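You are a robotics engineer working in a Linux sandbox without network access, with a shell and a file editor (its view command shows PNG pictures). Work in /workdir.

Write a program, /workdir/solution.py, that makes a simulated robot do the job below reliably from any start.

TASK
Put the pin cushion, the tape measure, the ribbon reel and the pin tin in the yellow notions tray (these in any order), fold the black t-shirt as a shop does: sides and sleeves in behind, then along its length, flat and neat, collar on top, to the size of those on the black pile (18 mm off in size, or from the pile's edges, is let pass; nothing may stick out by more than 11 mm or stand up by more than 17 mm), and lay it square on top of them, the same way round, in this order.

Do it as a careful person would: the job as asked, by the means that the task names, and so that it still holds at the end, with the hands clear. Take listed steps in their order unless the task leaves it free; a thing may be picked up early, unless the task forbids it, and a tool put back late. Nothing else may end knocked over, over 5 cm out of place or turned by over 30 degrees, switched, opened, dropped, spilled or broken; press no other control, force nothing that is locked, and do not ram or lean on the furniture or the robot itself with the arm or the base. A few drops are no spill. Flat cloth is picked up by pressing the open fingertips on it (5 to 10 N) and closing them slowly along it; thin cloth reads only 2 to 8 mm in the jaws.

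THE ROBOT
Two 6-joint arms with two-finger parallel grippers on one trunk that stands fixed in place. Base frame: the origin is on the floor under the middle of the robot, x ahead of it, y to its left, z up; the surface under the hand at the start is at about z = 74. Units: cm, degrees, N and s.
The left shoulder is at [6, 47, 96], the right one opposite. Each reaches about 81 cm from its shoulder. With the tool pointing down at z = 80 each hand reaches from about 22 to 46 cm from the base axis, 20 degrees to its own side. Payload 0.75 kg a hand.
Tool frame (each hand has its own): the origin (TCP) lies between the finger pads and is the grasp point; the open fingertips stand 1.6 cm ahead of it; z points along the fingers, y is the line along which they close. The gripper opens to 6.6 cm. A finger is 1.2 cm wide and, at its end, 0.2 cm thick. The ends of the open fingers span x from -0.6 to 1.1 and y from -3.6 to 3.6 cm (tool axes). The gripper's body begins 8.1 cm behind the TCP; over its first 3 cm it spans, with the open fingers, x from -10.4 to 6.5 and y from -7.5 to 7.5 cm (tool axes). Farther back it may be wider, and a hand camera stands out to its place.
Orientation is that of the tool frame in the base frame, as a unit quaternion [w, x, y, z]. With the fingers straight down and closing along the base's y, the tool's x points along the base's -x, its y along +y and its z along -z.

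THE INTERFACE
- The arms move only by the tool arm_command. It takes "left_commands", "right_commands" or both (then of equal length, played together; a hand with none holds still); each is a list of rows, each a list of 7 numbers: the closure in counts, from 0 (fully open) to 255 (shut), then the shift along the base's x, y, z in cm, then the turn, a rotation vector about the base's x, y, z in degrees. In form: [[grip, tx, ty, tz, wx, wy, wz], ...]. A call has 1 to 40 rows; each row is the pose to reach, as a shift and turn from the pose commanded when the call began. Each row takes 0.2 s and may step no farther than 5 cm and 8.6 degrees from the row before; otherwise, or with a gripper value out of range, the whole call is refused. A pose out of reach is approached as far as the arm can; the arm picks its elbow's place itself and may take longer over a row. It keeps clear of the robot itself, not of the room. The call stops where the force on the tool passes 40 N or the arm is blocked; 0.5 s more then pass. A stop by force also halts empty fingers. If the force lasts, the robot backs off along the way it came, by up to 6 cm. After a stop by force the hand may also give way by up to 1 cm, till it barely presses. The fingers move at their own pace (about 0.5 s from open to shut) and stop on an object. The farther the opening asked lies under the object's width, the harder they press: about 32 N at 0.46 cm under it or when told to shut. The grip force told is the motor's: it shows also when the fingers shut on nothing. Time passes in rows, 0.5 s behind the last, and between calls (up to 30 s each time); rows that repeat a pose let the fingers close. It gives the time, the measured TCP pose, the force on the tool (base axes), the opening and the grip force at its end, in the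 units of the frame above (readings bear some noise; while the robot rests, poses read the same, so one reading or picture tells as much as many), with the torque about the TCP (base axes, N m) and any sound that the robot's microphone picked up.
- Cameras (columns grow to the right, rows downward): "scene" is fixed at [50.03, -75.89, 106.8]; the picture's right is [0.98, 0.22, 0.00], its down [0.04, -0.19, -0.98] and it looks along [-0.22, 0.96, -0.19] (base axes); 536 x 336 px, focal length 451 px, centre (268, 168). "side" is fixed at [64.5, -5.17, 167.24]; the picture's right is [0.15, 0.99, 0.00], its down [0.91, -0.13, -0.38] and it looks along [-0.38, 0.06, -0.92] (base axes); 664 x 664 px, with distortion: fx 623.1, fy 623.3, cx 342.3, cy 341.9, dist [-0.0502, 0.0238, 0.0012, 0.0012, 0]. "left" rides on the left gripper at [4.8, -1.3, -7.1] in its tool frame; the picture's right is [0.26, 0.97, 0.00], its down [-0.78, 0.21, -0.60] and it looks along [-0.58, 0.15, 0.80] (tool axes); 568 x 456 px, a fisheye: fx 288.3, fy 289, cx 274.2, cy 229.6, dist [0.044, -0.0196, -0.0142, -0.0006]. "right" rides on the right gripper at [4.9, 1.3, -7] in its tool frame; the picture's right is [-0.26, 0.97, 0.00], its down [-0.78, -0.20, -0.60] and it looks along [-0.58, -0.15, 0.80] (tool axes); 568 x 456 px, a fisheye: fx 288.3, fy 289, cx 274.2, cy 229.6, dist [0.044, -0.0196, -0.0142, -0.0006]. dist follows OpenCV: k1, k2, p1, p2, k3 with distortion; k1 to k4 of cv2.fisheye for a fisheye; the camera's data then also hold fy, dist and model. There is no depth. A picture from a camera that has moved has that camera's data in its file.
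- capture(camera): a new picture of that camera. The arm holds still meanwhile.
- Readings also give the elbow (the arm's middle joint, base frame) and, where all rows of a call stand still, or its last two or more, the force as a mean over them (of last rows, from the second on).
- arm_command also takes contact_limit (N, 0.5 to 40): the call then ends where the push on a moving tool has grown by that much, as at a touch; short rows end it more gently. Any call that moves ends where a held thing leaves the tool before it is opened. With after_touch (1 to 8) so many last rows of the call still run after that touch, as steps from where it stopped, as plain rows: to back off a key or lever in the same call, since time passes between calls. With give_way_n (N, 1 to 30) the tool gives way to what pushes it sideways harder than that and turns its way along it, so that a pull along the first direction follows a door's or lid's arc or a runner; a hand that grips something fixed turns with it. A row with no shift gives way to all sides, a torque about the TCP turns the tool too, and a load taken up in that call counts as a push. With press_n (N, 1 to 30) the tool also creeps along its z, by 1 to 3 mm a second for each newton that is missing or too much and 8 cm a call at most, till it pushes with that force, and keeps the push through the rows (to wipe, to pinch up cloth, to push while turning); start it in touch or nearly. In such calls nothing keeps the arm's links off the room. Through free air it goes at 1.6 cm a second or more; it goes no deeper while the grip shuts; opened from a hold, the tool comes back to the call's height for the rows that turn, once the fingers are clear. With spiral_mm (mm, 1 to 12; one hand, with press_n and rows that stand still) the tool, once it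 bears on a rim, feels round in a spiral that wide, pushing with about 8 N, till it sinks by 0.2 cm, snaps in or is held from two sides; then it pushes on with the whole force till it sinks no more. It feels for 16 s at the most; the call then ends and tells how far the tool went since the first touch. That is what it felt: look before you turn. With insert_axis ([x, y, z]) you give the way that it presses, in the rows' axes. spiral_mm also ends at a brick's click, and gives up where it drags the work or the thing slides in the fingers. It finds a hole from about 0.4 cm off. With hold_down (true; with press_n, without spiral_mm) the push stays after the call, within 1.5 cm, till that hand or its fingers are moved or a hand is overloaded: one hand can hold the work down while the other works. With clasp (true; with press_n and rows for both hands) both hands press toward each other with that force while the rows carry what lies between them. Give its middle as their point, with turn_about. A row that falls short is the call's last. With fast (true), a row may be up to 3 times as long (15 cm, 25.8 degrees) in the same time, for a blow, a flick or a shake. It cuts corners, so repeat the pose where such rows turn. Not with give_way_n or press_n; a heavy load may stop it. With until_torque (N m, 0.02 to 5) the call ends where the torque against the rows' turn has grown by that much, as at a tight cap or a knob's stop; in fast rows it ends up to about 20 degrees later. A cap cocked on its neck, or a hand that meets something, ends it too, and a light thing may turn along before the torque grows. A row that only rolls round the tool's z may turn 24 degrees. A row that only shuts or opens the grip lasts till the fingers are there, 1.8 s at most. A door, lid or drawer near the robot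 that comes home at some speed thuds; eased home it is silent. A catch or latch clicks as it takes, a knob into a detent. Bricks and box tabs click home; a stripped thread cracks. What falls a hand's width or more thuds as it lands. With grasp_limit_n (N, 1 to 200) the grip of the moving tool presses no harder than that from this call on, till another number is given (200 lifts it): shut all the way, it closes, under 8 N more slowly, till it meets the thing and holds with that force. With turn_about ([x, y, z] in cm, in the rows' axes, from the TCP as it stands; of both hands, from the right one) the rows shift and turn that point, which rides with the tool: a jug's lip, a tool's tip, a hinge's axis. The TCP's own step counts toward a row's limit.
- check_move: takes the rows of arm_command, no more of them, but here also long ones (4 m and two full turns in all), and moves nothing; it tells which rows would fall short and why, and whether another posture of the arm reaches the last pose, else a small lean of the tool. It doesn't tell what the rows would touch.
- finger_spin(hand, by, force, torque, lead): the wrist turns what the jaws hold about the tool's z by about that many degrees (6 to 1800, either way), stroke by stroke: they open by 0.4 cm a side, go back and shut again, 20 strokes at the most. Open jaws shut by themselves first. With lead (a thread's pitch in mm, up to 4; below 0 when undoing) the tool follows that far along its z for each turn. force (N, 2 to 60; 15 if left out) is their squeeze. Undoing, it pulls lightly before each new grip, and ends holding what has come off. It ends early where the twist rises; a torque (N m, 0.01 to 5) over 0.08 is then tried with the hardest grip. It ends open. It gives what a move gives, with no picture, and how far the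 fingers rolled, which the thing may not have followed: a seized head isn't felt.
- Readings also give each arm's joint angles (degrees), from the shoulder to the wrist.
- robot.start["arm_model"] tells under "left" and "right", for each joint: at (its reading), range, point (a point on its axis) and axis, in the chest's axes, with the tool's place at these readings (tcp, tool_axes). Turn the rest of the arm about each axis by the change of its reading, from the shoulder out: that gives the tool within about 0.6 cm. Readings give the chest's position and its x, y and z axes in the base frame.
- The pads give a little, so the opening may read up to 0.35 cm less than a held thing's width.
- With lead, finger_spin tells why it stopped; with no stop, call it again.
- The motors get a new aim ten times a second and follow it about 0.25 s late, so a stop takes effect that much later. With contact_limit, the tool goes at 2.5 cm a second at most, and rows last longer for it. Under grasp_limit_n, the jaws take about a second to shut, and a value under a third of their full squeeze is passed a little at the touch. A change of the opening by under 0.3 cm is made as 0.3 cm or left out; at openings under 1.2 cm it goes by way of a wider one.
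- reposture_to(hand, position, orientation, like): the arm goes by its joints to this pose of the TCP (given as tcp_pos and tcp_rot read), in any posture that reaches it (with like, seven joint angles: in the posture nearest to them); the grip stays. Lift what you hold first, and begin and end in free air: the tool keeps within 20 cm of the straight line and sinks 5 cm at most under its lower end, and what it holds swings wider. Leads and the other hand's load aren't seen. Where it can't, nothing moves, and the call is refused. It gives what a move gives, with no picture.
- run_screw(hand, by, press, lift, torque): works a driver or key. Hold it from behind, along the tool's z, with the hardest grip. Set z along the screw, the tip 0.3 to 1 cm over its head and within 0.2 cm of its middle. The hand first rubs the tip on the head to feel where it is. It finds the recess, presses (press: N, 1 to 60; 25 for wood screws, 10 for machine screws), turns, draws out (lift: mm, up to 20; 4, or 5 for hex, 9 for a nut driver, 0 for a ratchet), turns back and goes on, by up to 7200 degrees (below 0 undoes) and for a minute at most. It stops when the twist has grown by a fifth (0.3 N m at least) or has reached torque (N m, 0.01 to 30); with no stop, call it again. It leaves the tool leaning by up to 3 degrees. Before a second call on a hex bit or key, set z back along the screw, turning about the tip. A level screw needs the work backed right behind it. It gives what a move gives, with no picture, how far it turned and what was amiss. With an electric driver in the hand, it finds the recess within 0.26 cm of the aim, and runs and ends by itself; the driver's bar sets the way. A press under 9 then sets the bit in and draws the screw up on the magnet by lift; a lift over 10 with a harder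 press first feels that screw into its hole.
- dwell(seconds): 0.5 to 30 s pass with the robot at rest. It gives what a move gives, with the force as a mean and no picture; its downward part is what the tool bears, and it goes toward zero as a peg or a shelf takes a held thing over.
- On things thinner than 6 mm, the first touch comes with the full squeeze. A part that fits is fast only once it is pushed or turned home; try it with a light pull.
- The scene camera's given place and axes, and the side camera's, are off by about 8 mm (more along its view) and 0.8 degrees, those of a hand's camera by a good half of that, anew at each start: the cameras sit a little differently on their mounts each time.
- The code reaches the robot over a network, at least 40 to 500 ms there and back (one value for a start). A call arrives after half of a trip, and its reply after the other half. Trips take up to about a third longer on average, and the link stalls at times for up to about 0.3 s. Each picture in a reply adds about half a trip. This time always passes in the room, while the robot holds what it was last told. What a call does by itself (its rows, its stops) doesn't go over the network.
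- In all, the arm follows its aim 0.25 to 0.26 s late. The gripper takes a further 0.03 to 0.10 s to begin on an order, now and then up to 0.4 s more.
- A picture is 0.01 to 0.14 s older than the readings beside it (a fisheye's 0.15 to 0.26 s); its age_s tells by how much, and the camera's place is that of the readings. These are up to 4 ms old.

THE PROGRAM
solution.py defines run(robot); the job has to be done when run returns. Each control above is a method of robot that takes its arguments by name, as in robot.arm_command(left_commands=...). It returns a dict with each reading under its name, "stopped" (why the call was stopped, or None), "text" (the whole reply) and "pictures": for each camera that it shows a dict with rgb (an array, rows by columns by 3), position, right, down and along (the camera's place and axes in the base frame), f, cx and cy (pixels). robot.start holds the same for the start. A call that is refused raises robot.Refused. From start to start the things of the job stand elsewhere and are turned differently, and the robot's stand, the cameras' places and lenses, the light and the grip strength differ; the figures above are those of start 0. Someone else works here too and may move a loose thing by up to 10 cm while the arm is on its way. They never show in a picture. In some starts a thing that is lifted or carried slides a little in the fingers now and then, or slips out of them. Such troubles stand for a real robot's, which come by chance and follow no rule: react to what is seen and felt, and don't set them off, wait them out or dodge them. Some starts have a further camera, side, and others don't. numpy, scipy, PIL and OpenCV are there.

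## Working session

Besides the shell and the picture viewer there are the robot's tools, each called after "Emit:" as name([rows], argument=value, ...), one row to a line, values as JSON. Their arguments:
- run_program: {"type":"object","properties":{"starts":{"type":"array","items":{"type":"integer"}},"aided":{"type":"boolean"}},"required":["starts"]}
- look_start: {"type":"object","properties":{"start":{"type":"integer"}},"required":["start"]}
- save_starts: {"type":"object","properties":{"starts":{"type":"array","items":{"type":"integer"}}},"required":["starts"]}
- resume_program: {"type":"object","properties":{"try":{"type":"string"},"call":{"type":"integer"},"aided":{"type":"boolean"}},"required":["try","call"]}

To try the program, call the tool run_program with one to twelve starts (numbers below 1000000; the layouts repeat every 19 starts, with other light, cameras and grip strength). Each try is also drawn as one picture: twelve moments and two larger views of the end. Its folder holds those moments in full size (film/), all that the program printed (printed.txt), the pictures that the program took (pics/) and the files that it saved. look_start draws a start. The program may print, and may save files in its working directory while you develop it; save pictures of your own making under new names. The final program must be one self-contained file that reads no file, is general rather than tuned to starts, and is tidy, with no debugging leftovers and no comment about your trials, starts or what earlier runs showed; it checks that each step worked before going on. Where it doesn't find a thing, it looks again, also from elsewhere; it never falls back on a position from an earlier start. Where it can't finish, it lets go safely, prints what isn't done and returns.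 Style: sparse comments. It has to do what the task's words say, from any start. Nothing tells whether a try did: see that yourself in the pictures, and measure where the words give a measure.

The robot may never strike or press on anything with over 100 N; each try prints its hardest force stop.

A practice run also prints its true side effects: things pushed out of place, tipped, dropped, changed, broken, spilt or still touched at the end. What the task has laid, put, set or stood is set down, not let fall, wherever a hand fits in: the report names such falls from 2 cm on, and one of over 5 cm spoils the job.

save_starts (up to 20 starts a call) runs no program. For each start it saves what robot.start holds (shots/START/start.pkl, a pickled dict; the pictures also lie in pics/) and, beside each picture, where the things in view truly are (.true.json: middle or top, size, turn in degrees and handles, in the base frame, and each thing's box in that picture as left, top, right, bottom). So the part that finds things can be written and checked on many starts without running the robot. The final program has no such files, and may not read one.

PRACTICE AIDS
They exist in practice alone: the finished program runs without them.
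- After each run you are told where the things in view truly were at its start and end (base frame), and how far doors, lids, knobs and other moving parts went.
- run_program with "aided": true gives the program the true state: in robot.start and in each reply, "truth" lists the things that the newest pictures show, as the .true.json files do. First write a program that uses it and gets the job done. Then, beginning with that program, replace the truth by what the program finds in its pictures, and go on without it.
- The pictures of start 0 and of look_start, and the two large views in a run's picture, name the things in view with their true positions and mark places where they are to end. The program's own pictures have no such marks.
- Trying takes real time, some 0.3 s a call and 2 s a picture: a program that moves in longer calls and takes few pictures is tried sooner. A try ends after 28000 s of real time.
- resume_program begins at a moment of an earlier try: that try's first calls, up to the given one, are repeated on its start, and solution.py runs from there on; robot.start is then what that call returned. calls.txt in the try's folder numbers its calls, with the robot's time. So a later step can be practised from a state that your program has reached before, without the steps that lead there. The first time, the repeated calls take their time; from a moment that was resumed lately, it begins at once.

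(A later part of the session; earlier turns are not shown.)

View /workdir/tmp/a.png

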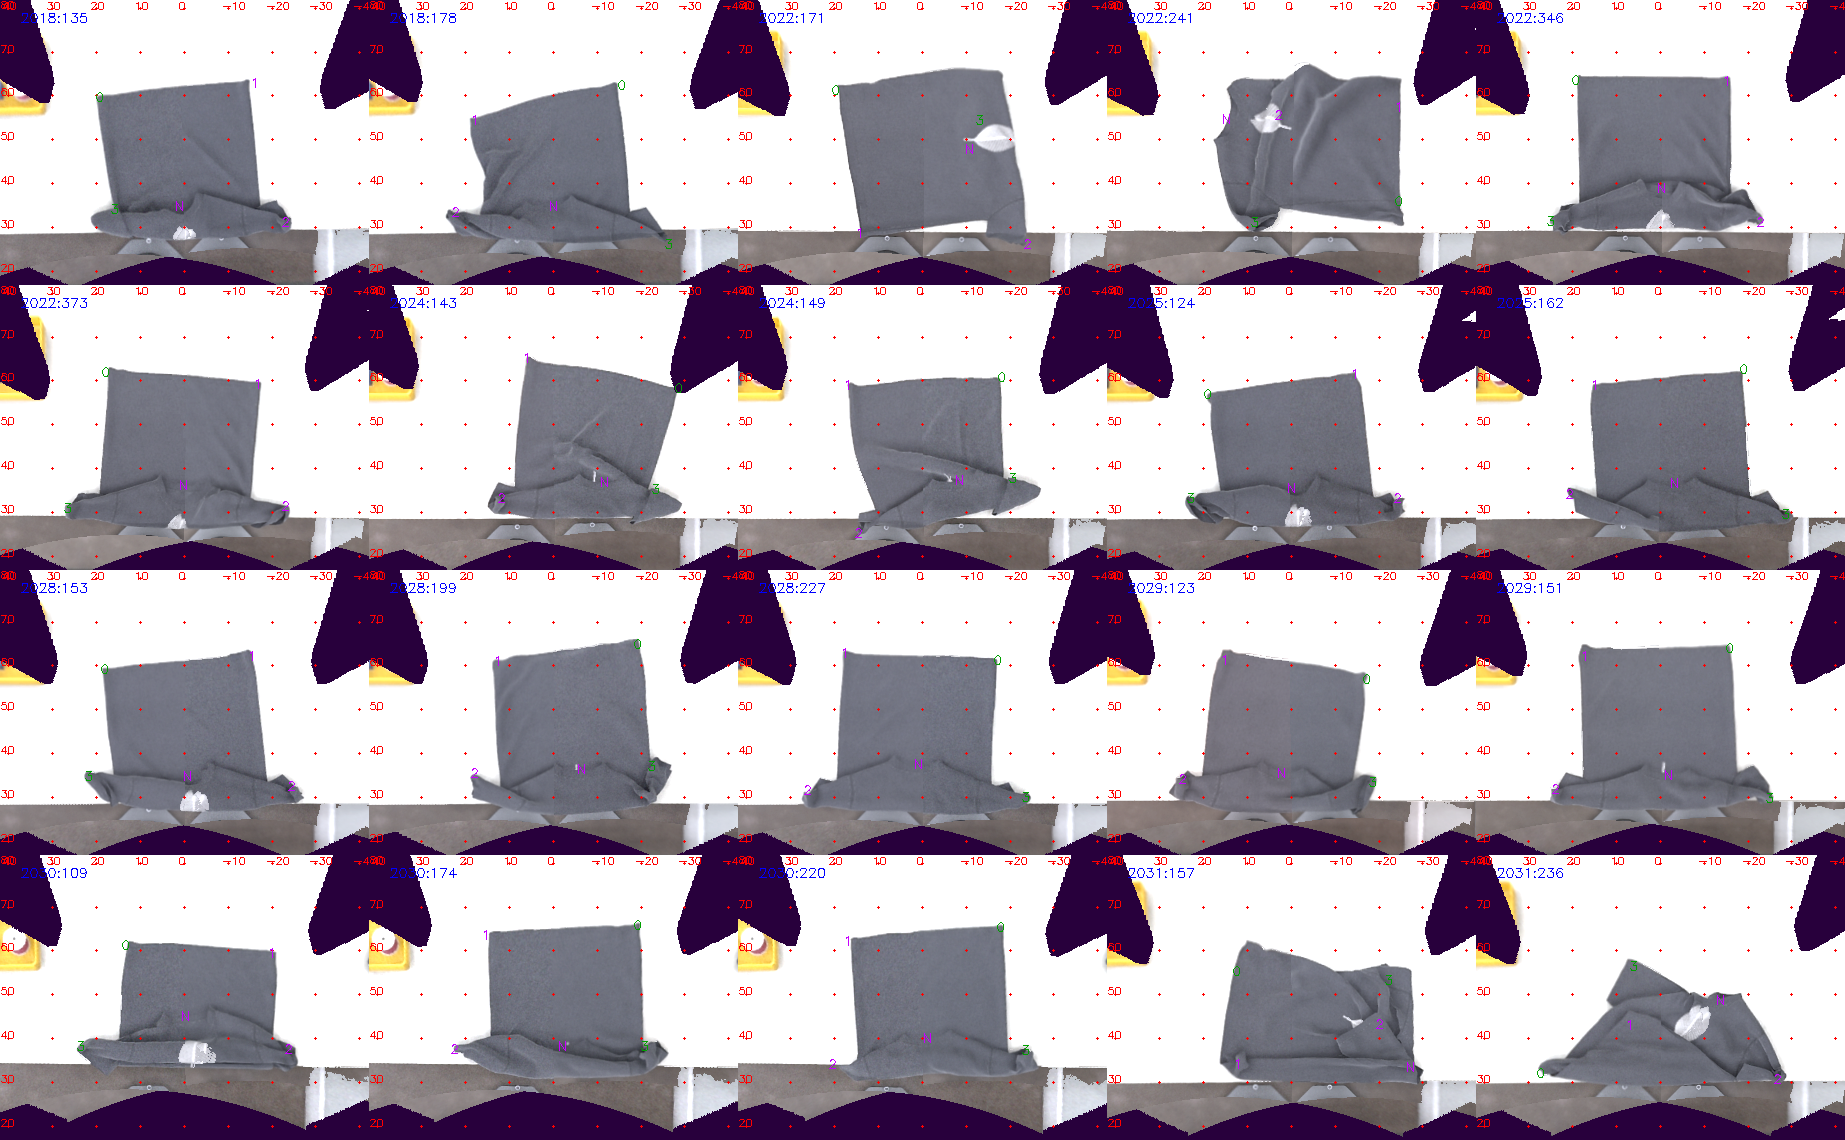

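```bash
cd /workdir; cat dev/b_vision.py; cat tmp/ty.py; cat tmp/ld.py
```

```text
# ---------------------------------------------------------------- cameras

class Chart:
    """A grid over a part of the table, indexed [x, y]."""

    def __init__(self, x0, x1, y0, y1, cell):
        self.origin, self.cell = np.array([x0, y0], float), cell
        self.xy = np.stack(np.meshgrid(np.arange(x0, x1, cell), np.arange(y0, y1, cell), indexing="ij"), -1)
        self.x, self.y = self.xy[..., 0], self.xy[..., 1]

    @classmethod
    def around(cls, p, half, cell):
        return cls(p[0] - half, p[0] + half, p[1] - half, p[1] + half, cell)

    def disc(self, radius):
        n = int(round(radius / self.cell))
        return (np.hypot(*np.mgrid[-n:n + 1, -n:n + 1]) <= n + 0.3).astype(np.uint8)

    def grown(self, mask, by):
        change = cv2.dilate if by > 0 else cv2.erode
        return change(mask.astype(np.uint8), self.disc(abs(by))) > 0

    def area(self, mask):
        return float(mask.sum()) * self.cell ** 2

    def blobs(self, mask, least):
        """The connected parts of a mask with their holes filled, largest first."""
        labels, count = ndimage.label(mask)
        sizes = np.bincount(labels.ravel(), minlength=count + 1)[1:] * self.cell ** 2
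        return [ndimage.binary_fill_holes(labels == i + 1) for i in np.argsort(-sizes) if sizes[i] >= least]

    def box(self, mask):
        """Middle, heading of the longer side, length and width of the smallest rectangle round a mask."""
        middle, (a, b), angle = cv2.minAreaRect(self.xy[mask].astype(np.float32))
        return np.array(middle), wrap(angle + 90 * (b > a), 180), max(a, b) + self.cell, min(a, b) + self.cell

    def hull(self, points):
        cells = cv2.convexHull(np.round((points - self.origin)[:, ::-1] / self.cell).astype(np.int32))
        return cv2.fillConvexPoly(np.zeros(self.x.shape, np.uint8), cells, 1) > 0

    def sample(self, image, points):
        index = (np.asarray(points, float) - self.origin) / self.cell
        return ndimage.map_coordinates(image.astype(float), np.moveaxis(index, -1, 0), order=1, mode="nearest")


class Picture:
    """A picture from a hand's fisheye camera."""

    def __init__(self, data, hand, tip, rot):
        self.hand, self.rgb = hand, np.ascontiguousarray(data["rgb"])
        self.focal, self.centre = np.array([data["f"], data["fy"]]), np.array([data["cx"], data["cy"]]) - 0.5
        self.lens = np.r_[np.asarray(data["dist"])[::-1], 1.0]
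        self.read_place = np.array(data["position"], float)
        self.read_axes = np.array([data["right"], data["down"], data["along"]], float)
        turn, shift = Posture(hand, tip, rot).response(self.read_place)
        mount = rot.as_matrix()
        self.turn, self.shift = np.hstack([turn, np.radians(mount), 0 * mount]), np.hstack([shift, 0 * mount, mount])

    def correct(self, errors):
        """errors: six joint offsets, then the turn and the shift of the camera on its mount."""
        self.place = self.read_place + self.shift @ errors
        self.axes = Rot.from_rotvec(self.turn @ errors).apply(self.read_axes)

    def prepare(self, errors, clear):
        self.correct(errors)
        self.clear, self.white = clear, np.ones(3, np.float32)
        colour, seen = self.top(Chart(32, 80, -80, 45, 1.5), TABLE)
        colour = colour[seen & (colour.min(-1) > 0.55 * colour.max(-1))]
        if len(colour):
            bright = colour.sum(1)
            self.white = np.median(colour[bright >= 0.7 * np.percentile(bright, 90)], axis=0)
        return self

    def pixels(self, points):
        p = (points - self.place) @ self.axes.T
        r = np.hypot(p[..., 0], p[..., 1]) + 1e-9
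        angle = np.arctan2(r, p[..., 2])
        scale = np.where(angle < 1.25, angle * np.polyval(self.lens, angle ** 2), 9.0) / r
        return p[..., :2] * scale[..., None] * self.focal + self.centre

    def rays(self, pixels):
        p = (pixels - self.centre) / self.focal
        angle = r = np.hypot(p[:, 0], p[:, 1]) + 1e-9
        for _ in range(12):
            angle = r / np.polyval(self.lens, angle ** 2)
        return np.c_[p * (np.sin(angle) / r)[:, None], np.cos(angle)]

    def top(self, chart, z):
        """The view from above of the plane at height z: colours relative to the table's, and what is in sight."""
        uv = self.pixels(np.dstack([chart.xy, np.full(chart.x.shape, z)])).astype(np.float32)
        colour = cv2.remap(self.rgb, uv, None, cv2.INTER_LINEAR).astype(np.float32) / self.white
        return colour, cv2.remap(self.clear, uv, None, cv2.INTER_NEAREST) > 0


def matched_rays(pictures, clear):
    """Pairs of pictures and the rays, in camera axes, of features that both show."""
    sift, features = cv2.SIFT_create(600, contrastThreshold=0.02), []
    for p in pictures:
        points, codes = sift.detectAndCompute(cv2.cvtColor(p.rgb, cv2.COLOR_RGB2GRAY), clear[p.hand])
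        if len(points) > 5:
            codes = np.sqrt(codes / codes.sum(1, keepdims=True))
            features.append((pictures.index(p), p.rays(np.array([k.pt for k in points])), codes))
    pairs, rays = [], []
    for (i, rays_i, codes_i), (j, rays_j, codes_j) in combinations(features, 2):
        if norm(pictures[i].read_place - pictures[j].read_place) > 4:
            gap = np.sqrt(np.maximum(2 - 2 * codes_i @ codes_j.T, 0))
            best = gap.argmin(1)
            first, second = np.partition(gap, 1, axis=1)[:, :2].T
            for k in np.flatnonzero((first < 0.75 * second) & (gap.argmin(0)[best] == np.arange(len(best)))):
                pairs.append((i, j))
                rays.append((rays_i[k], rays_j[best[k]]))
    return np.array(pairs, int).reshape(-1, 2), np.array(rays).reshape(-1, 2, 3)


def fit_errors(pictures, clear):
    """The errors of joints and camera mounts that make matched rays meet, and how many then do."""
    pairs, rays = matched_rays(pictures, clear)
    spread = np.tile([0.5, 0.4, 0.6, 2, 2, 2, 0.4, 0.4, 0.4, 0.3, 0.3, 0.3], 2)

    def misses(errors):
        for p in pictures:
            p.correct(errors.reshape(2, 12)[HANDS.index(p.hand)])
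        places, axes = np.array([p.place for p in pictures]), np.array([p.axes for p in pictures])
        a, b = np.einsum("nki,nkij->knj", rays, axes[pairs])
        base = places[pairs[:, 0]] - places[pairs[:, 1]]
        na, nb = np.cross(base, a), np.cross(base, b)
        return pictures[0].focal[0] * (na * b).sum(1) / np.sqrt((na * na + nb * nb).sum(1))

    def cost(errors, scale):
        miss = misses(errors) / scale
        return np.r_[0.7 * np.sign(miss) * np.sqrt(np.log1p(miss ** 2)), errors / spread]

    errors = np.zeros(24)
    for scale in (8, 4, 2, 1, 0.6):
        errors = least_squares(cost, errors, args=(scale,), max_nfev=6).x
    return dict(zip(HANDS, errors.reshape(2, 12))), int((np.abs(misses(errors)) < 1).sum())


class Eyes:
    """Takes pictures with the hands' cameras, which it first calibrates together with the arms."""

    TOUR = [((38, 52, 104), 10, -5, 10), ((46, 40, 96), -50, 15, 20), ((40, 30, 108), 20, -15, 20),
            ((45, 22, 100), 60, -10, 60), ((30, 18, 94), -20, 25, -20), ((40, 20, 93), -100, 0, 0),
            ((44, 18, 97), -60, -12, -60), ((33, 14, 112), -15, 0, 0)]

    def __init__(self, arms):
        self.arms = arms

    def shot(self, hand):
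        return Picture(self.arms.robot.capture(camera=hand)["pictures"][hand], hand, *self.arms.reading(hand))

    def calibrate(self):
        pictures = []
        for lift in (0, 5):
            for (x, y, z), yaw, tilt, toward in self.TOUR:
                self.arms.move({h: [((x, s * y, z + lift), tool(s * yaw, tilt, s * toward), OPEN)]
                                for h, s in SIDE.items()}, rest=3)
                pictures += [self.shot(h) for h in HANDS]
            self.clear = {h: self.past_fingers([p.rgb for p in pictures if p.hand == h]) for h in HANDS}
            self.errors, matches = fit_errors(pictures, self.clear)
            if matches > 250:
                break
        self.arms.offsets = {h: self.errors[h][:6] for h in HANDS}
        return [p.prepare(self.errors[p.hand], self.clear[p.hand]) for p in pictures]

    @staticmethod
    def past_fingers(images):
        """The pixels that the open fingers and the lens's rim leave free: those are dark in all pictures."""
        grey = [cv2.GaussianBlur(image.max(2), (0, 0), 1.2) for image in images]
        brightest = np.max([g / np.percentile(g, 90) for g in grey], axis=0)
        blind = cv2.dilate((brightest < 0.55).astype(np.uint8), np.ones((9, 9)))
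        blind[[0, 1, -2, -1], :] = blind[:, [0, 1, -2, -1]] = 1
        return 1 - blind

    def picture(self, hand):
        return self.shot(hand).prepare(self.errors[hand], self.clear[hand])

    def look(self, poses):
        """Brings the open hands to poses {hand: (tip, rot)} and takes a picture with each."""
        self.arms.move({h: [(p, r, OPEN)] for h, (p, r) in poses.items()}, rest=2)
        return [self.picture(h) for h in poses]

    def look_at(self, hand, xy, height, yaw):
        """A picture from a camera about that high over the table, with xy between the fingers."""
        return self.look({hand: (at(xy - 0.1 * height * along(yaw), TABLE + height - 9), tool(yaw))})[0]


def shade(colour):
    return colour.mean(-1)


def pale(colour):
    return (shade(colour) > 0.6) & (colour.min(-1) > 0.75 * colour.max(-1))


def dark(colour):
    return (shade(colour) < 0.56) & (colour.max(-1) - colour.min(-1) < 0.17)


def votes(pictures, chart, z, test):
    """For each cell, the share of the pictures that see it in which it passes the test, and their number."""
    views = [p.top(chart, z) for p in pictures]
    count = np.sum([seen for _, seen in views], axis=0)
    return np.sum([test(colour) & seen for colour, seen in views], axis=0) / np.maximum(count, 1), count


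def table_edges(pictures):
    """x of the table's near edge and y of its left end."""
    chart = Chart(14, 80, -45, 56, 0.25)
    share, count = votes(pictures, chart, TABLE, lambda colour: ~dark(colour))
    top, seen = (share > 0.6) & (count > 0), count > 0
    middle = np.abs(chart.y[0]) < 40
    rows = top[:, middle].sum(1) / np.maximum(seen[:, middle].sum(1), 1)
    off = np.flatnonzero((rows < 0.3) & (chart.x[:, 0] < 42))
    near = chart.x[off[-1] + 1, 0] if len(off) else chart.x[0, 0]
    deep = chart.x[:, 0] > near + 4
    columns = top[deep].sum(0) / np.maximum(seen[deep].sum(0), 1)
    off = np.flatnonzero((columns < 0.4) & (chart.y[0] > 30))
    return near, chart.y[0, off[0] if len(off) else -1]
exec(open('tmp/ld.py').read())
P=pics('runs/050_start3019'); ch=Chart(45,85,-12,30,0.2); T=[]
for n in (27,29,31,39):
    p=P[n]; c,seen=p.top(ch,75.5); y=yellow(c)&seen
    print(n,p.white,tray_in(p,ch),[ (np.round(ch.box(b)[0],1),np.round(ch.box(b)[1:],1),ch.area(b)) for b in ch.blobs(y,20)], np.median(c[ch.grown(y,-.5)],0))
    a=show(c,seen); b=a.copy(); b[y[::-1,::-1]]=(255,0,255)
    T.append(np.vstack([p.rgb[:,:,::-1],cv2.resize(np.hstack([a,b]),(568,270))]))
cv2.imwrite('tmp/a.png',np.hstack(T))
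import sys,glob,pickle,time,os
exec(open('solution.py').read())
log=print; _keep=lambda *a:0
sys.path.insert(0,'dev')
from cam import tile,gam
def recs(f):
    out=[]
    with open(f,'rb') as fh:
        while True:
            try: out.append(pickle.load(fh))
            except EOFError: return out
def pics(d):
    """{call: Picture} of a run, calibrated; .truth attached"""
    e,cl=recs(d+'/calib.pkl')[-1]; cl={h:cv2.imdecode(np.frombuffer(c,np.uint8),0) for h,c in cl.items()}
    fs=[f for f in sorted(glob.glob(d+'/pics/*.png')) if '/000' not in f and ('left' in f or 'right' in f)]
    out={}; R=recs(d+'/shots.pkl')
    for f,(n,h,data,reading,truth) in zip(fs[len(fs)-len(R):],R):
        data['rgb']=cv2.imread(f)[:,:,::-1]; p=Picture(data,h,*reading).prepare(e[h],cl[h]); p.truth={t['name']:t for t in truth or []}; p.file=f; out[n]=p
    return out
def show(colour,seen=None,g=.6):
    im=(np.clip(colour*.8,0,1)**g*255).astype(np.uint8)
    if seen is not None: im[~seen]=(40,0,60)
    return np.ascontiguousarray(im[::-1,::-1,::-1])
def px(ch,p):
    i=(np.asarray(p)[...,:2]-ch.origin)/ch.cell
    return np.round(np.stack([ch.x.shape[1]-1-i[...,1],ch.x.shape[0]-1-i[...,0]],-1)).astype(int)
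def grid(im,ch,step=10):
    for x in range(-100,100,step):
        for y in range(-100,100,step): cv2.drawMarker(im,tuple(px(ch,(x,y)).tolist()),(0,0,255),cv2.MARKER_CROSS,3)
        cv2.putText(im,str(x),(0,int(px(ch,(x,0))[1])),0,.35,(0,0,255)); cv2.putText(im,str(x),(int(px(ch,(0,x))[0])-6,9),0,.35,(0,0,255))
    return im
```

```bash
cd /workdir; cut -c1-170 runs/050_start3019/log.txt | sed -n '20,90p'; cat tmp/tz.py
```

```text
[  39] #15 pic right 
[  42] #16 t=20.6 l 15 to [40.0, 20.0, 93.0] tilt 0 err [0.0, -0.0, 0.0] F [-2, 3, -1] w 6.6   
[  42] #16 t=20.6 r 15 to [40.0, -20.0, 93.0] tilt 0 err [-0.1, -0.0, 0.1] F [-3, -2, -2] w 6.6   
[  44] #17 pic left 
[  48] #18 pic right 
[  51] #19 t=23.3 l 9 to [44.0, 18.0, 97.0] tilt 11 err [0.1, -0.0, 0.1] F [-5, 4, -2] w 6.6   
[  51] #19 t=23.3 r 9 to [44.0, -18.0, 97.0] tilt 11 err [-0.1, -0.1, 0.2] F [-4, -4, -1] w 6.6   
[  52] #20 pic left 
[  54] #21 pic right 
[  58] #22 t=26.1 l 10 to [33.0, 14.0, 112.0] tilt 0 err [0.1, 0.1, 0.3] F [1, -1, -1] w 6.6   
[  58] #22 t=26.1 r 10 to [33.0, -14.0, 112.0] tilt 0 err [-0.0, -0.0, 0.3] F [0, 1, -2] w 6.6   
[  60] #23 pic left 
[  61] #24 pic right 
[  63] calib 656 {'left': [0.84, -0.14, -0.94, -1.58, -1.06, -1.54, 0.41, 0.26, -0.05, -0.58, 0.09, 0.49], 'right': [-0.5, 0.21, -0.82, 1.81, -3.38, -1.14, -0.62, -0.13, 
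[  65] table 30.25 44.75 pile [62.85, -61.8, 0.0] tray [[66.69, 8.57], -67.52]
[  70] #25 t=31.5 r 6 to [34.0, -32.0, 104.0] tilt 0 err [-0.1, 0.2, 0.4] F [3, 1, 1] w 6.6   
[  74] #26 t=34.5 l 12 to [63.8, 9.2, 95.0] tilt 34 err [0.2, 0.0, 0.3] F [-3, 2, -1] w 6.6   
[  76] #27 pic left 
[  78] #28 t=36.0 l 4 to [63.1, 8.9, 101.0] tilt 38 err [0.2, -0.0, -0.1] F [1, -1, -1] w 6.6   
[  79] #29 pic left 
[  82] #30 t=38.5 l 9 to [38.1, 13.0, 105.0] tilt 0 err [0.1, -0.1, 0.2] F [4, -4, 2] w 6.6   
[  84] #31 pic left 
[  87] #32 t=41.2 l 10 to [58.9, 5.6, 81.0] tilt 25 err [0.1, -0.0, 0.2] F [-4, 4, 0] w 2.6   
[  89] #33 t=42.2 l 2 to [58.9, 5.6, 75.0] tilt 25 err [1.1, -0.7, 3.2] F [-4, 4, 19] w 2.56   
[  90] #34 t=43.0 l 1 to [57.9, 6.3, 74.0] tilt 25 err [1.8, -1.2, 4.3] F [7, -4, 13] w 2.53   
[  91] #35 t=44.0 l 1 to [57.9, 6.3, 74.0] tilt 25 err [1.2, -1.4, 4.0] F [4, -2, 11] w 0.0 {'grasp_limit_n': 200}  
[  93] #36 t=45.0 l 1 to [57.9, 6.3, 74.0] tilt 25 err [0.7, -0.7, 2.1] F [1, 0, 1] w 2.6   
[  95] #37 t=46.0 l 2 to [57.9, 6.3, 81.0] tilt 25 err [0.0, -0.2, -0.0] F [0, 0, -2] w 2.6   
[  98] #38 t=48.6 l 10 to [63.6, 9.4, 95.0] tilt 34 err [0.1, 0.0, -0.9] F [-1, 2, -1] w 6.59   
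[ 100] #39 pic left 
[ 102] #40 t=50.2 l 4 to [63.0, 9.1, 101.0] tilt 38 err [0.1, -0.1, 0.0] F [1, -2, -2] w 6.59   
[ 104] #41 pic left 
[ 107] #42 t=52.7 l 9 to [38.1, 13.0, 105.0] tilt 0 err [0.0, -0.2, 0.2] F [4, -4, 1] w 6.59   
[ 109] #43 pic left 
[ 112] #44 t=55.4 l 10 to [60.1, 5.5, 81.0] tilt 28 err [0.1, 0.1, 0.2] F [-5, 3, 0] w 2.65   
[ 113] #45 t=56.4 l 2 to [60.1, 5.5, 75.0] tilt 28 err [1.0, -0.7, 3.3] F [-7, 6, 19] w 2.62   
[ 115] #46 t=57.2 l 1 to [59.1, 6.2, 74.0] tilt 28 err [1.7, -1.1, 4.3] F [7, -5, 12] w 2.57   
[ 116] #47 t=58.2 l 1 to [59.1, 6.2, 74.0] tilt 28 err [1.2, -1.3, 4.0] F [4, -4, 10] w 0.0 {'grasp_limit_n': 200}  
[ 117] #48 t=59.2 l 1 to [59.1, 6.2, 74.0] tilt 28 err [0.6, -0.6, 2.3] F [0, 0, 0] w 2.6   
[ 118] #49 t=60.2 l 2 to [59.1, 6.2, 81.0] tilt 28 err [0.0, -0.1, -0.1] F [0, -1, -2] w 2.6   
[ 122] #50 t=62.8 l 10 to [64.8, 9.3, 95.0] tilt 37 err [0.0, -0.0, -0.6] F [-3, 1, -1] w 6.59   
[ 124] #51 pic left 
[ 126] #52 t=64.5 l 4 to [64.1, 9.0, 101.0] tilt 42 err [0.2, 0.1, -0.3] F [2, -1, -1] w 6.59   
[ 127] #53 pic left 
[ 130] #54 t=67.0 l 9 to [38.1, 13.0, 105.0] tilt 0 err [0.1, -0.0, 0.2] F [4, -4, 1] w 6.59   
[ 131] #55 pic left 
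[ 135] #56 t=69.9 l 10 to [61.3, 5.6, 81.0] tilt 31 err [0.1, 0.2, 0.3] F [-6, 3, 0] w 2.65   
[ 136] #57 t=70.9 l 2 to [61.3, 5.6, 75.0] tilt 31 err [1.0, -0.6, 3.4] F [-7, 6, 19] w 2.6   
[ 137] #58 t=71.7 l 1 to [60.3, 6.2, 74.0] tilt 31 err [1.7, -1.0, 4.4] F [6, -6, 11] w 2.57   
[ 139] #59 t=72.7 l 1 to [60.3, 6.2, 74.0] tilt 31 err [1.2, -1.1, 4.0] F [3, -2, 11] w 0.0 {'grasp_limit_n': 200}  
[ 140] #60 t=73.7 l 1 to [60.3, 6.2, 74.0] tilt 31 err [0.7, -0.5, 2.4] F [-1, 0, 1] w 2.6   
[ 141] #61 t=74.7 l 2 to [60.3, 6.2, 81.0] tilt 31 err [0.0, -0.0, -0.1] F [0, 1, -2] w 2.6   
[ 144] #62 t=77.3 l 10 to [66.0, 9.4, 95.0] tilt 39 err [0.1, -0.0, -0.1] F [-5, 3, -1] w 6.6   
[ 146] #63 pic left 
[ 147] #64 t=78.8 l 4 to [65.3, 9.2, 101.0] tilt 43 err [0.3, 0.0, -0.0] F [3, -2, -1] w 6.6   
[ 149] #65 pic left 
[ 151] #66 t=81.4 l 9 to [38.1, 13.0, 105.0] tilt 0 err [0.1, -0.2, 0.2] F [4, -4, 2] w 6.6   
[ 152] #67 pic left 
[ 155] #68 t=84.1 l 10 to [62.5, 6.0, 81.0] tilt 34 err [0.2, 0.1, 0.3] F [-5, 4, 1] w 2.62   
[ 157] #69 t=85.3 l 2 to [62.5, 6.0, 75.0] tilt 34 err [1.2, -0.8, 3.5] F [-6, 5, 19] w 2.54   
[ 158] #70 t=86.0 l 1 to [61.5, 6.8, 74.0] tilt 34 err [1.7, -1.2, 4.6] F [6, -5, 12] w 2.52   
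[ 160] #71 t=87.0 l 1 to [61.5, 6.8, 74.0] tilt 34 err [1.2, -1.4, 4.1] F [3, -4, 11] w 0.0 {'grasp_limit_n': 200}  
[ 161] #72 t=88.0 l 1 to [61.5, 6.8, 74.0] tilt 34 err [1.7, -0.7, 4.5] F [1, 1, 13] w 2.51   
[ 162] #73 t=89.0 l 2 to [61.5, 6.8, 81.0] tilt 34 err [0.2, 0.1, -0.2] F [0, 0, -3] w 2.6   
[ 165] #74 t=91.6 l 10 to [67.2, 9.7, 95.0] tilt 41 err [0.1, 0.0, -0.3] F [-4, 2, -2] w 6.59   
[ 167] #75 pic left 
[ 168] #76 t=93.1 l 4 to [66.6, 9.4, 101.0] tilt 46 err [0.3, 0.1, -0.0] F [7, -4, 0] w 6.59   
[ 170] #77 pic left 
[ 173] #78 t=95.8 l 10 to [38.1, 13.0, 105.0] tilt 0 err [0.0, -0.2, 0.3] F [3, -4, 1] w 6.59   
[ 174] #79 pic left 
[ 176] #80 t=97.9 l 6 to [34.0, 32.0, 104.0] tilt 0 err [0.0, -0.3, 0.4] F [3, -1, 2] w 6.59   
exec(open('tmp/ld.py').read())
TR={3019:[(48.5,24.7),(46.1,3.1),(36.6,22.3),(36.0,15.0),(64.3,8.8)],3016:[(45.4,21.3),(39.8,12.6),(35.5,27.9),(48.3,2.0),(65.9,19.9)],3018:[(51,27.4),(45.3,17.7),(40.3,31.6),(47.5,10.4),(68.5,17.7)],
3009:[(45.4,26.9),(49.1,7.7),(35.7,12.6),(41.7,3.8),(67,14.4)],3003:[(52.1,26.9),(50.6,7.1),(36.3,27),(30.4,12.7),(65.8,16.6)],3010:[(44.6,26.8),(45.6,9.7),(42,18.3),(42.6,.4),(62.7,12.9)],
3017:[(33.7,22.6),(41.5,24.4),(45.3,38.1),(36.1,15.4),(61.4,16.3)],3002:[(36.3,24.5),(40.9,1.6),(35.2,12.5),(33.7,4.4),(52.1,22.6)],3005:[(46.9,21.3),(45.1,9),(34.4,23.9),(31.6,6.3),(61.5,12.9)],
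3007:[(45,22.1),(39.1,6.8),(46.8,8.5),(33.8,14.9),(63.4,12.6)],3011:[(41.3,40.4),(31.7,29.1),(33.3,37.9),(30.8,16.8),(55.1,25.2)],3015:[(40.3,33.8),(31,11.4),(38.6,25.4),(31.3,23.6),(58.3,31.3)]}
if __name__=='__main__':
  for s in sorted(TR):
    d='runs/050_start%d'%s; P=pics(d); P=[P[k] for k in sorted(P)[:16]]; ch=Chart(18,85,-25,50,0.2)
    import re; t=open(d+'/log.txt').read()
    E=[best_sighting(P,lambda p:notion_in(p,ch,n)) for n in NOTIONS]+[best_sighting(P,lambda p:tray_in(p,ch))]
    print(s,re.search(r'calib (\d+)',t)[1],[np.round(e[0]-q,1).tolist() if e else None for e,q in zip(E,TR[s])])
    if s==3019:
        for p in P:
            f=tray_in(p,ch); g=notion_in(p,ch,'tape measure')
            print('    ',p.hand,p.place.round(0),f and (f[0]-TR[s][4]).round(1),g and (g[0]-TR[s][1]).round(1))
```

```bash
cd /workdir; cat tmp/pw.py; cat tmp/pt.py; cat tmp/sub.py; cat dev/dbg.py | head -110; grep -H "TOP\|ONPILE\|TAKE\|TAUT" runs/050_*/log.txt | cut -c10-170
```

```text
exec(open('tmp/ld.py').read())
import re
A=[]
for d in sorted(glob.glob('runs/050*')):
    L=open(d+'/log.txt').read().split('\n'); pose=None; cur=None; topped=False
    for l in L:
        if 'ONPILE' in l: topped=True
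        if '] PILE ' in l:
            m=re.search(r'PILE (\[.*?\]) (\[.*?\])',l); new=np.array(eval(m[1])); size=np.array(eval(m[2]))
            if cur: cur['after']=new; A.append(cur); cur=None
            pose=new
        elif '] PUSH ' in l:
            m=re.search(r'PUSH (\[.*?\]) expect (\[.*?\])',l); cur=dict(run=d[14:],push=eval(m[1]),expect=np.array(eval(m[2])),before=pose,size=size,moves=[],top=topped)
        elif cur:
            m=re.search(r'#(\d+) t=(\S+) ([lr]) (\d+) to (\[.*?\]) tilt (\d+) err (\[.*?\]) F (\[.*?\]) w (\S+) (.*)',l)
            if m: cur['moves'].append((m[3],eval(m[5]),int(m[6]),eval(m[7]),eval(m[8]),float(m[9]),m[10]))
for a in sorted(A,key=lambda a:(a['push'][0]%2,a['push'][0],distance('left' if a['moves'][0][0]=='l' else 'right',a['moves'][0][1]))):
    f,lv,sl,tr=a['push']; way=a['before'][2]+90*f
    e=turned(a['expect'][:2]-a['before'][:2],-way); g=turned(a['after'][:2]-a['before'][:2],-way); s,m=a['moves'][:2]
    h='left' if m[0]=='l' else 'right'
    print(a['run'],m[0],'T' if a['top'] else ' ','f%d %4.1f %3d %4.1f'%(f,lv,sl,tr),'d %4.1f %4.1f %3.0f'%(*(g-e),a['after'][2]-a['expect'][2]),'| r %2.0f t%2d w%.0f z %.1f e %4.1f F %2d'%(distance(h,s[1]),s[2],s[5],s[1][2]-74,s[3][2],s[4][2]),'| r %2.0f z %.1f e %4.1f F %2d'%(distance(h,m[1]),m[1][2]-74,m[3][2],m[4][2]) if m[1][2]<80 else '| ABORT','STOP'*('limit' in m[6]+s[6]))
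"""print patches at home and at the station"""
exec(open('tmp/ld.py').read())
import re
from PIL import Image
rows=[]
class E:
    def look(s,poses): return [s.p]
for d in sum([sorted(glob.glob('runs/'+a+'*')) for a in sys.argv[1:]],[]):
    t=open(d+'/log.txt').read()
    if ' TOP ' not in t: continue
    P=pics(d); near=float(re.search(r'table (\S+)',t)[1]); M=re.findall(r'#(\d+) pic right.*\n.*\] PILE (\[.*?\])',t[:t.index(' TOP ')]); row=[]
    for n,v in (M[0],M[-1]):
        v=np.array(eval(v)); e=E(); e.p=P[int(n)]; pile=Pile(None,e,near,v); edge,patch,raised=pile.sight(); S=10
        g=np.stack(np.meshgrid(np.arange(15,-15,-1/S),np.arange(13,-13,-1/S),indexing='ij'),-1)
        uv=e.p.pixels(np.dstack([v[:2]+turned(g,v[2]),np.full(g.shape[:2],80.2)])).astype(np.float32)
        im=cv2.remap(e.p.rgb,uv,None,cv2.INTER_CUBIC).astype(float); m=np.median(im[60:-60,50:-50]); im=np.clip(110*(im/m)**1.2,0,255).astype(np.uint8).copy()
        q=lambda pts:turned(raised(pts,6.2)-v[:2],-v[2])
        for a in q(edge): im[int(np.clip((15-a[0])*S,0,299)),int(np.clip((13-a[1])*S,0,259))]=(0,255,0)
        if len(patch):
            Q=q(patch)
            for a in Q[::2]: im[int((15-a[0])*S),int((13-a[1])*S)]=(255,0,0)
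            print(d[5:],n,v,'print',Q.mean(0).round(2),round(wrap(long_axis(Q),180),1),'area %.1f'%(len(patch)*.04*(1-6.2/(e.p.place[2]-74))**2),'ext',Q.min(0).round(1),Q.max(0).round(1),'cam',e.p.place.round(0))
        cv2.putText(im,d[-4:],(3,14),0,0.5,(0,0,255),1); row.append(im)
    rows.append(np.vstack(row))
n=min(8,len(rows)); rows+=[0*rows[0]]*(-len(rows)%n)
Image.fromarray(np.vstack([np.hstack(rows[i:i+n]) for i in range(0,len(rows),n)])).save('tmp/a.png')
def sub(f, a, b, n=1):
    s=open('/workdir/dev/'+f).read()
    assert s.count(a)>=1, (f,a)
    assert n is None or s.count(a)==n, (f,a,s.count(a))
    open('/workdir/dev/'+f,'w').write(s.replace(a,b))


import time as _time, pickle as _pickle
_T0 = _time.time()
_N = [0]
_DATA = []
_TRUTH = {}
_LAST = []
def _fmt(x):
    if isinstance(x, (np.ndarray, float, np.floating)): return np.round(x, 2).tolist()
    if isinstance(x, (tuple, list)): return [_fmt(v) for v in x]
    if isinstance(x, dict): return {k: _fmt(v) for k, v in x.items()}
    return x
def log(*a):
    with open("log.txt", "a") as f:
        print("[%4.0f]" % (_time.time() - _T0), *[_fmt(x) for x in a], file=f)
def _keep(name, *what):
    with open(name, "ab") as f:
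        _pickle.dump(what, f)
_play0 = Arms.play
_STATE = {}
def _snapshot():
    out = {}
    for k, o in _STATE.items():
        out[k] = (type(o).__name__, {a: v for a, v in vars(o).items() if a not in ("robot", "arms", "eyes", "clear", "check", "mask", "pictures", "seen", "fold", "notions", "pile") and (a, k) != ("print", "cloth")})
        d = out[k][1]
        if "reply" in d: d["reply"] = {a: v for a, v in d["reply"].items() if a not in ("pictures", "truth", "text", "arm_model")}
        if "chart" in d: c = d["chart"]; d["chart"] = (c.x[0, 0], c.x[-1, 0] + c.cell / 2, c.y[0, 0], c.y[0, -1] + c.cell / 2, c.cell)
    try: _pickle.dumps(out)
    except Exception as e: return log("NOSNAP", e)
    _keep("state.pkl", _N[0], out)
def restore(robot, **classes):
    import base64
    _, name, (n, state, (e, cl)) = min(_pickle.loads(base64.b64decode(_RESUME)), key=lambda r: abs(r[0] - robot.start["time_s"]))
    _LAST.append(name); globals()["WHICH"] = name; _LAST.clear(); log("RESUME", name, robot.start["time_s"], _time.time())
    _N[0] = n
    _keep("calib.pkl", e, cl)
    for k, (cls, d) in state.items():
        o = _STATE[k] = object.__new__(classes.get(k) or globals()[cls])
        vars(o).update(d)
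        if "chart" in d: o.chart = Chart(*d["chart"])
    for k, o in _STATE.items():
        if k != "arms": o.arms = _STATE["arms"]
        if k not in ("arms", "eyes"): o.eyes = _STATE["eyes"]
    _STATE["cloth"].pile, _STATE["cloth"].notions = _STATE["pile"], _STATE["notions"]
    for k, d in {"arms": dict(level={h: 0.0 for h in HANDS}, touches={h: [] for h in HANDS}), "cloth": dict(misses=0, by_sleeve=False), "pile": dict(clearance=0.0, barred=[]), "notions": dict(barred=[])}.items():
        for a, v in d.items(): vars(_STATE[k]).setdefault(a, v)
    vars(_STATE["pile"]).setdefault("overhang", 0.0)
    vars(_STATE["cloth"]).setdefault("lays", 0)
    vars(_STATE["pile"]).setdefault("mark", None)
    vars(_STATE["pile"]).setdefault("print", None)
    _STATE["arms"].robot = robot
    vars(_STATE["arms"]).setdefault("unsure", set(HANDS))
    _STATE["eyes"].clear = {h: cv2.imdecode(np.frombuffer(c, np.uint8), 0) for h, c in cl.items()}
    return _STATE
def keep(**k):
    _STATE.update(k)
    log("table", k["cloth"].near, k["notions"].aside, "pile", k["pile"].pose, "tray", k["notions"].tray)
def _play1(self, rows, options):
    before = dict(self.sent)
    ok = _play0(self, rows, options)
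    _N[0] += 1
    for h in rows[-1]:
        p, r = self.aim[h]
        log("#%d t=%.1f" % (_N[0], self.reply["time_s"]), h[0], len(rows), "to", np.round(p, 1), "tilt %d" % np.degrees(np.arccos(min(1, -r.as_matrix()[2, 2]))), "err", np.round(self.tip(h) - p, 1),
            "F", np.round(self.reply[h + "_force"]).astype(int), "w", self.width(h), options or "", self.reply["stopped"] or "", "" if ok else "NOTOK")
    if not ok or "out of reach" in self.reply["text"] or "sound" in self.reply["text"]:
        log("TEXT", [l for l in self.reply["text"].split("\n") if not l.startswith(("left_", "right_", "chest", "time_s", "left j", "right j"))])
    _keep("moves.pkl", _N[0], before, rows, {k: v for k, v in self.reply.items() if k not in ("pictures", "truth")}, dict(self.sent), dict(self.grip))
    _snapshot()
    return ok
Arms.play = _play1
def _shot1(self, hand):
    reply = self.arms.robot.capture(camera=hand)
    _LAST[:] = reply.get("truth", [])
    _N[0] += 1
    for t in reply.get("truth", []):
        _TRUTH[t["name"]] = t
    t = [x for x in reply.get("truth", []) if x["name"] == "black t-shirt"]
    log("#%d pic" % _N[0], hand, t and {k: t[0].get(k) for k in ("own_corners", "neck", "lies_open", "top_z")} or "")
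    _keep("shots.pkl", _N[0], hand, {k: v for k, v in reply["pictures"][hand].items() if k != "rgb"}, self.arms.reading(hand), reply.get("truth"))
    return Picture(reply["pictures"][hand], hand, *self.arms.reading(hand))
Eyes.shot = _shot1
_fit0 = fit_errors
def fit_errors(pictures, clear):
    e, n = _fit0(pictures, clear)
    log("calib", n, e)
    _keep("calib.pkl", e, {h: cv2.imencode(".png", c)[1].tobytes() for h, c in clear.items()})
    return e, n
def side_shot(arms, cam="side"):
    try: reply = arms.robot.capture(camera=cam)
    except Exception: return
    _N[0] += 1
    for t in reply.get("truth", []):
        _TRUTH[t["name"]] = t
    t = [x for x in reply.get("truth", []) if x["name"] == "black t-shirt"]
    log("#%d pic" % _N[0], cam, t and {k: t[0].get(k) for k in ("own_corners", "neck", "lies_open", "top_z")} or "")
_measure0, _push0 = Pile.measure, Pile.push
def _measure1(self):
    p = _measure0(self)
    log("PILE", self.pose, self.size, np.r_[getattr(self, 'last', (0, 0))], [t["centre"][:2] + [t["yaw"] + 90] for t in sorted(_LAST, key=lambda t: t.get("centre", [0] * 3)[2]) if "folded" in t["name"]])
    return p
def _push1(self, *a):
    log("PUSH", a[1:], "expect", pushed(self.pose, self.size, *a[1:])[0])
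    _push0(self, *a)
Pile.measure, Pile.push = _measure1, _push1
start3002/log.txt:[2547] TAKE -9 [[-7.12, 6.15], [-7.12, -6.76]] [0.74, 0.72]
start3002/log.txt:[2547] TOP [36.67, -2.0, 4.82] [-2.11, 0.6, -3.42]
start3002/log.txt:[2596] TAUT 10.21 8.72
start3002/log.txt:[2989] ONPILE [-1.09, 0.72] -1.92 [22.97, 20.68] 0.71 [-3.96, 0.51]
start3003/log.txt:[2161] TAKE -9 [[-8.39, 6.58], [-8.39, -6.63]] [0.64, 0.74]
start3003/log.txt:[2161] TOP [37.89, -2.54, -1.64] [-2.14, 0.68, -3.85]
start3003/log.txt:[2201] TAUT 10.05 8.75
start3003/log.txt:[2657] ONPILE [-0.45, 0.51] -0.69 [21.58, 20.56] 0.68 [-2.95, 0.18]
start3005/log.txt:[2169] TAKE -18 [[-7.72, 6.36], [-7.72, -6.31]] [0.73, 0.7]
start3005/log.txt:[2169] TOP [40.01, -1.44, 1.36] [-2.44, 0.72, -4.77]
start3005/log.txt:[2219] TAUT 9.87 8.58
start3005/log.txt:[2678] ONPILE [0.25, 0.52] -0.72 [23.44, 20.69] 1.3 [-1.83, 0.65]
start3007/log.txt:[2785] TAKE -12 [[-8.11, 5.85], [-8.11, -6.47]] [0.72, 0.72]
start3007/log.txt:[2785] TOP [39.07, -1.86, -0.04] [-2.21, 0.46, -2.1]
start3007/log.txt:[2828] TAUT 9.75 8.7
start3007/log.txt:[3126] ONPILE [-0.17, 0.77] 1.8 [22.65, 21.31] 0.96 [-2.39, 0.52]
start3009/log.txt:[2299] TAKE -12 [[-8.42, 5.91], [-8.42, -6.39]] [0.85, 0.75]
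start3009/log.txt:[2299] TOP [39.23, -2.74, -0.19] [-2.35, 0.44, -2.72]
start3009/log.txt:[2351] TAUT 9.77 8.53
start3009/log.txt:[2745] ONPILE [-0.01, 0.47] -0.97 [23.21, 21.3] 0.95 [-2.12, 1.09]
start3010/log.txt:[2151] TAKE -12 [[-8.57, 5.5], [-8.57, -5.94]] [0.74, 0.9]
start3010/log.txt:[2151] TOP [38.22, -2.72, 3.7] [-2.08, 0.58, -3.45]
start3010/log.txt:[2183] TAUT 9.84 8.76
start3010/log.txt:[2647] ONPILE [-0.29, 0.46] -0.92 [21.96, 20.91] 0.82 [-2.36, 0.4]
start3015/log.txt:[2206] TAKE -12 [[-8.35, 6.46], [-8.35, -6.18]] [0.44, 0.73]
start3015/log.txt:[2206] TOP [38.7, -2.53, -3.34] [-2.29, 0.7, -3.23]
start3015/log.txt:[2281] TAUT 10.19 9.23
start3015/log.txt:[2721] ONPILE [-0.39, 0.37] -3.55 [22.5, 21.03] 0.85 [-2.71, 0.15]
start3016/log.txt:[2322] TAKE missed [0.49, 0.42]
start3016/log.txt:[2395] TAKE missed [6.57, 6.57]
start3016/log.txt:[2442] TAKE -18 [[-6.65, 5.95], [-6.65, -5.75]] [0.7, 0.42]
start3016/log.txt:[2442] TOP [38.7, -1.34, -10.01] [-1.92, 0.46, 1.76]
start3016/log.txt:[2505] TAUT 9.69 8.57
start3016/log.txt:[2922] ONPILE [0.12, -0.15] -1.78 [23.84, 20.5] 0.69 [-1.78, 0.71]
start3017/log.txt:[3707] TAKE missed [0.7, 0.39]
start3017/log.txt:[3762] TAKE -18 [[-7.43, 5.77], [-7.43, -5.36]] [0.75, 0.52]
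start3017/log.txt:[3762] TOP [38.26, -1.8, 8.37] [-2.05, 0.63, -3.41]
start3017/log.txt:[3794] TAUT 10.42 9.4
start3017/log.txt:[4102] ONPILE [-0.08, 0.58] 1.91 [23.03, 22.01] 1.03 [-1.71, 0.01]
```

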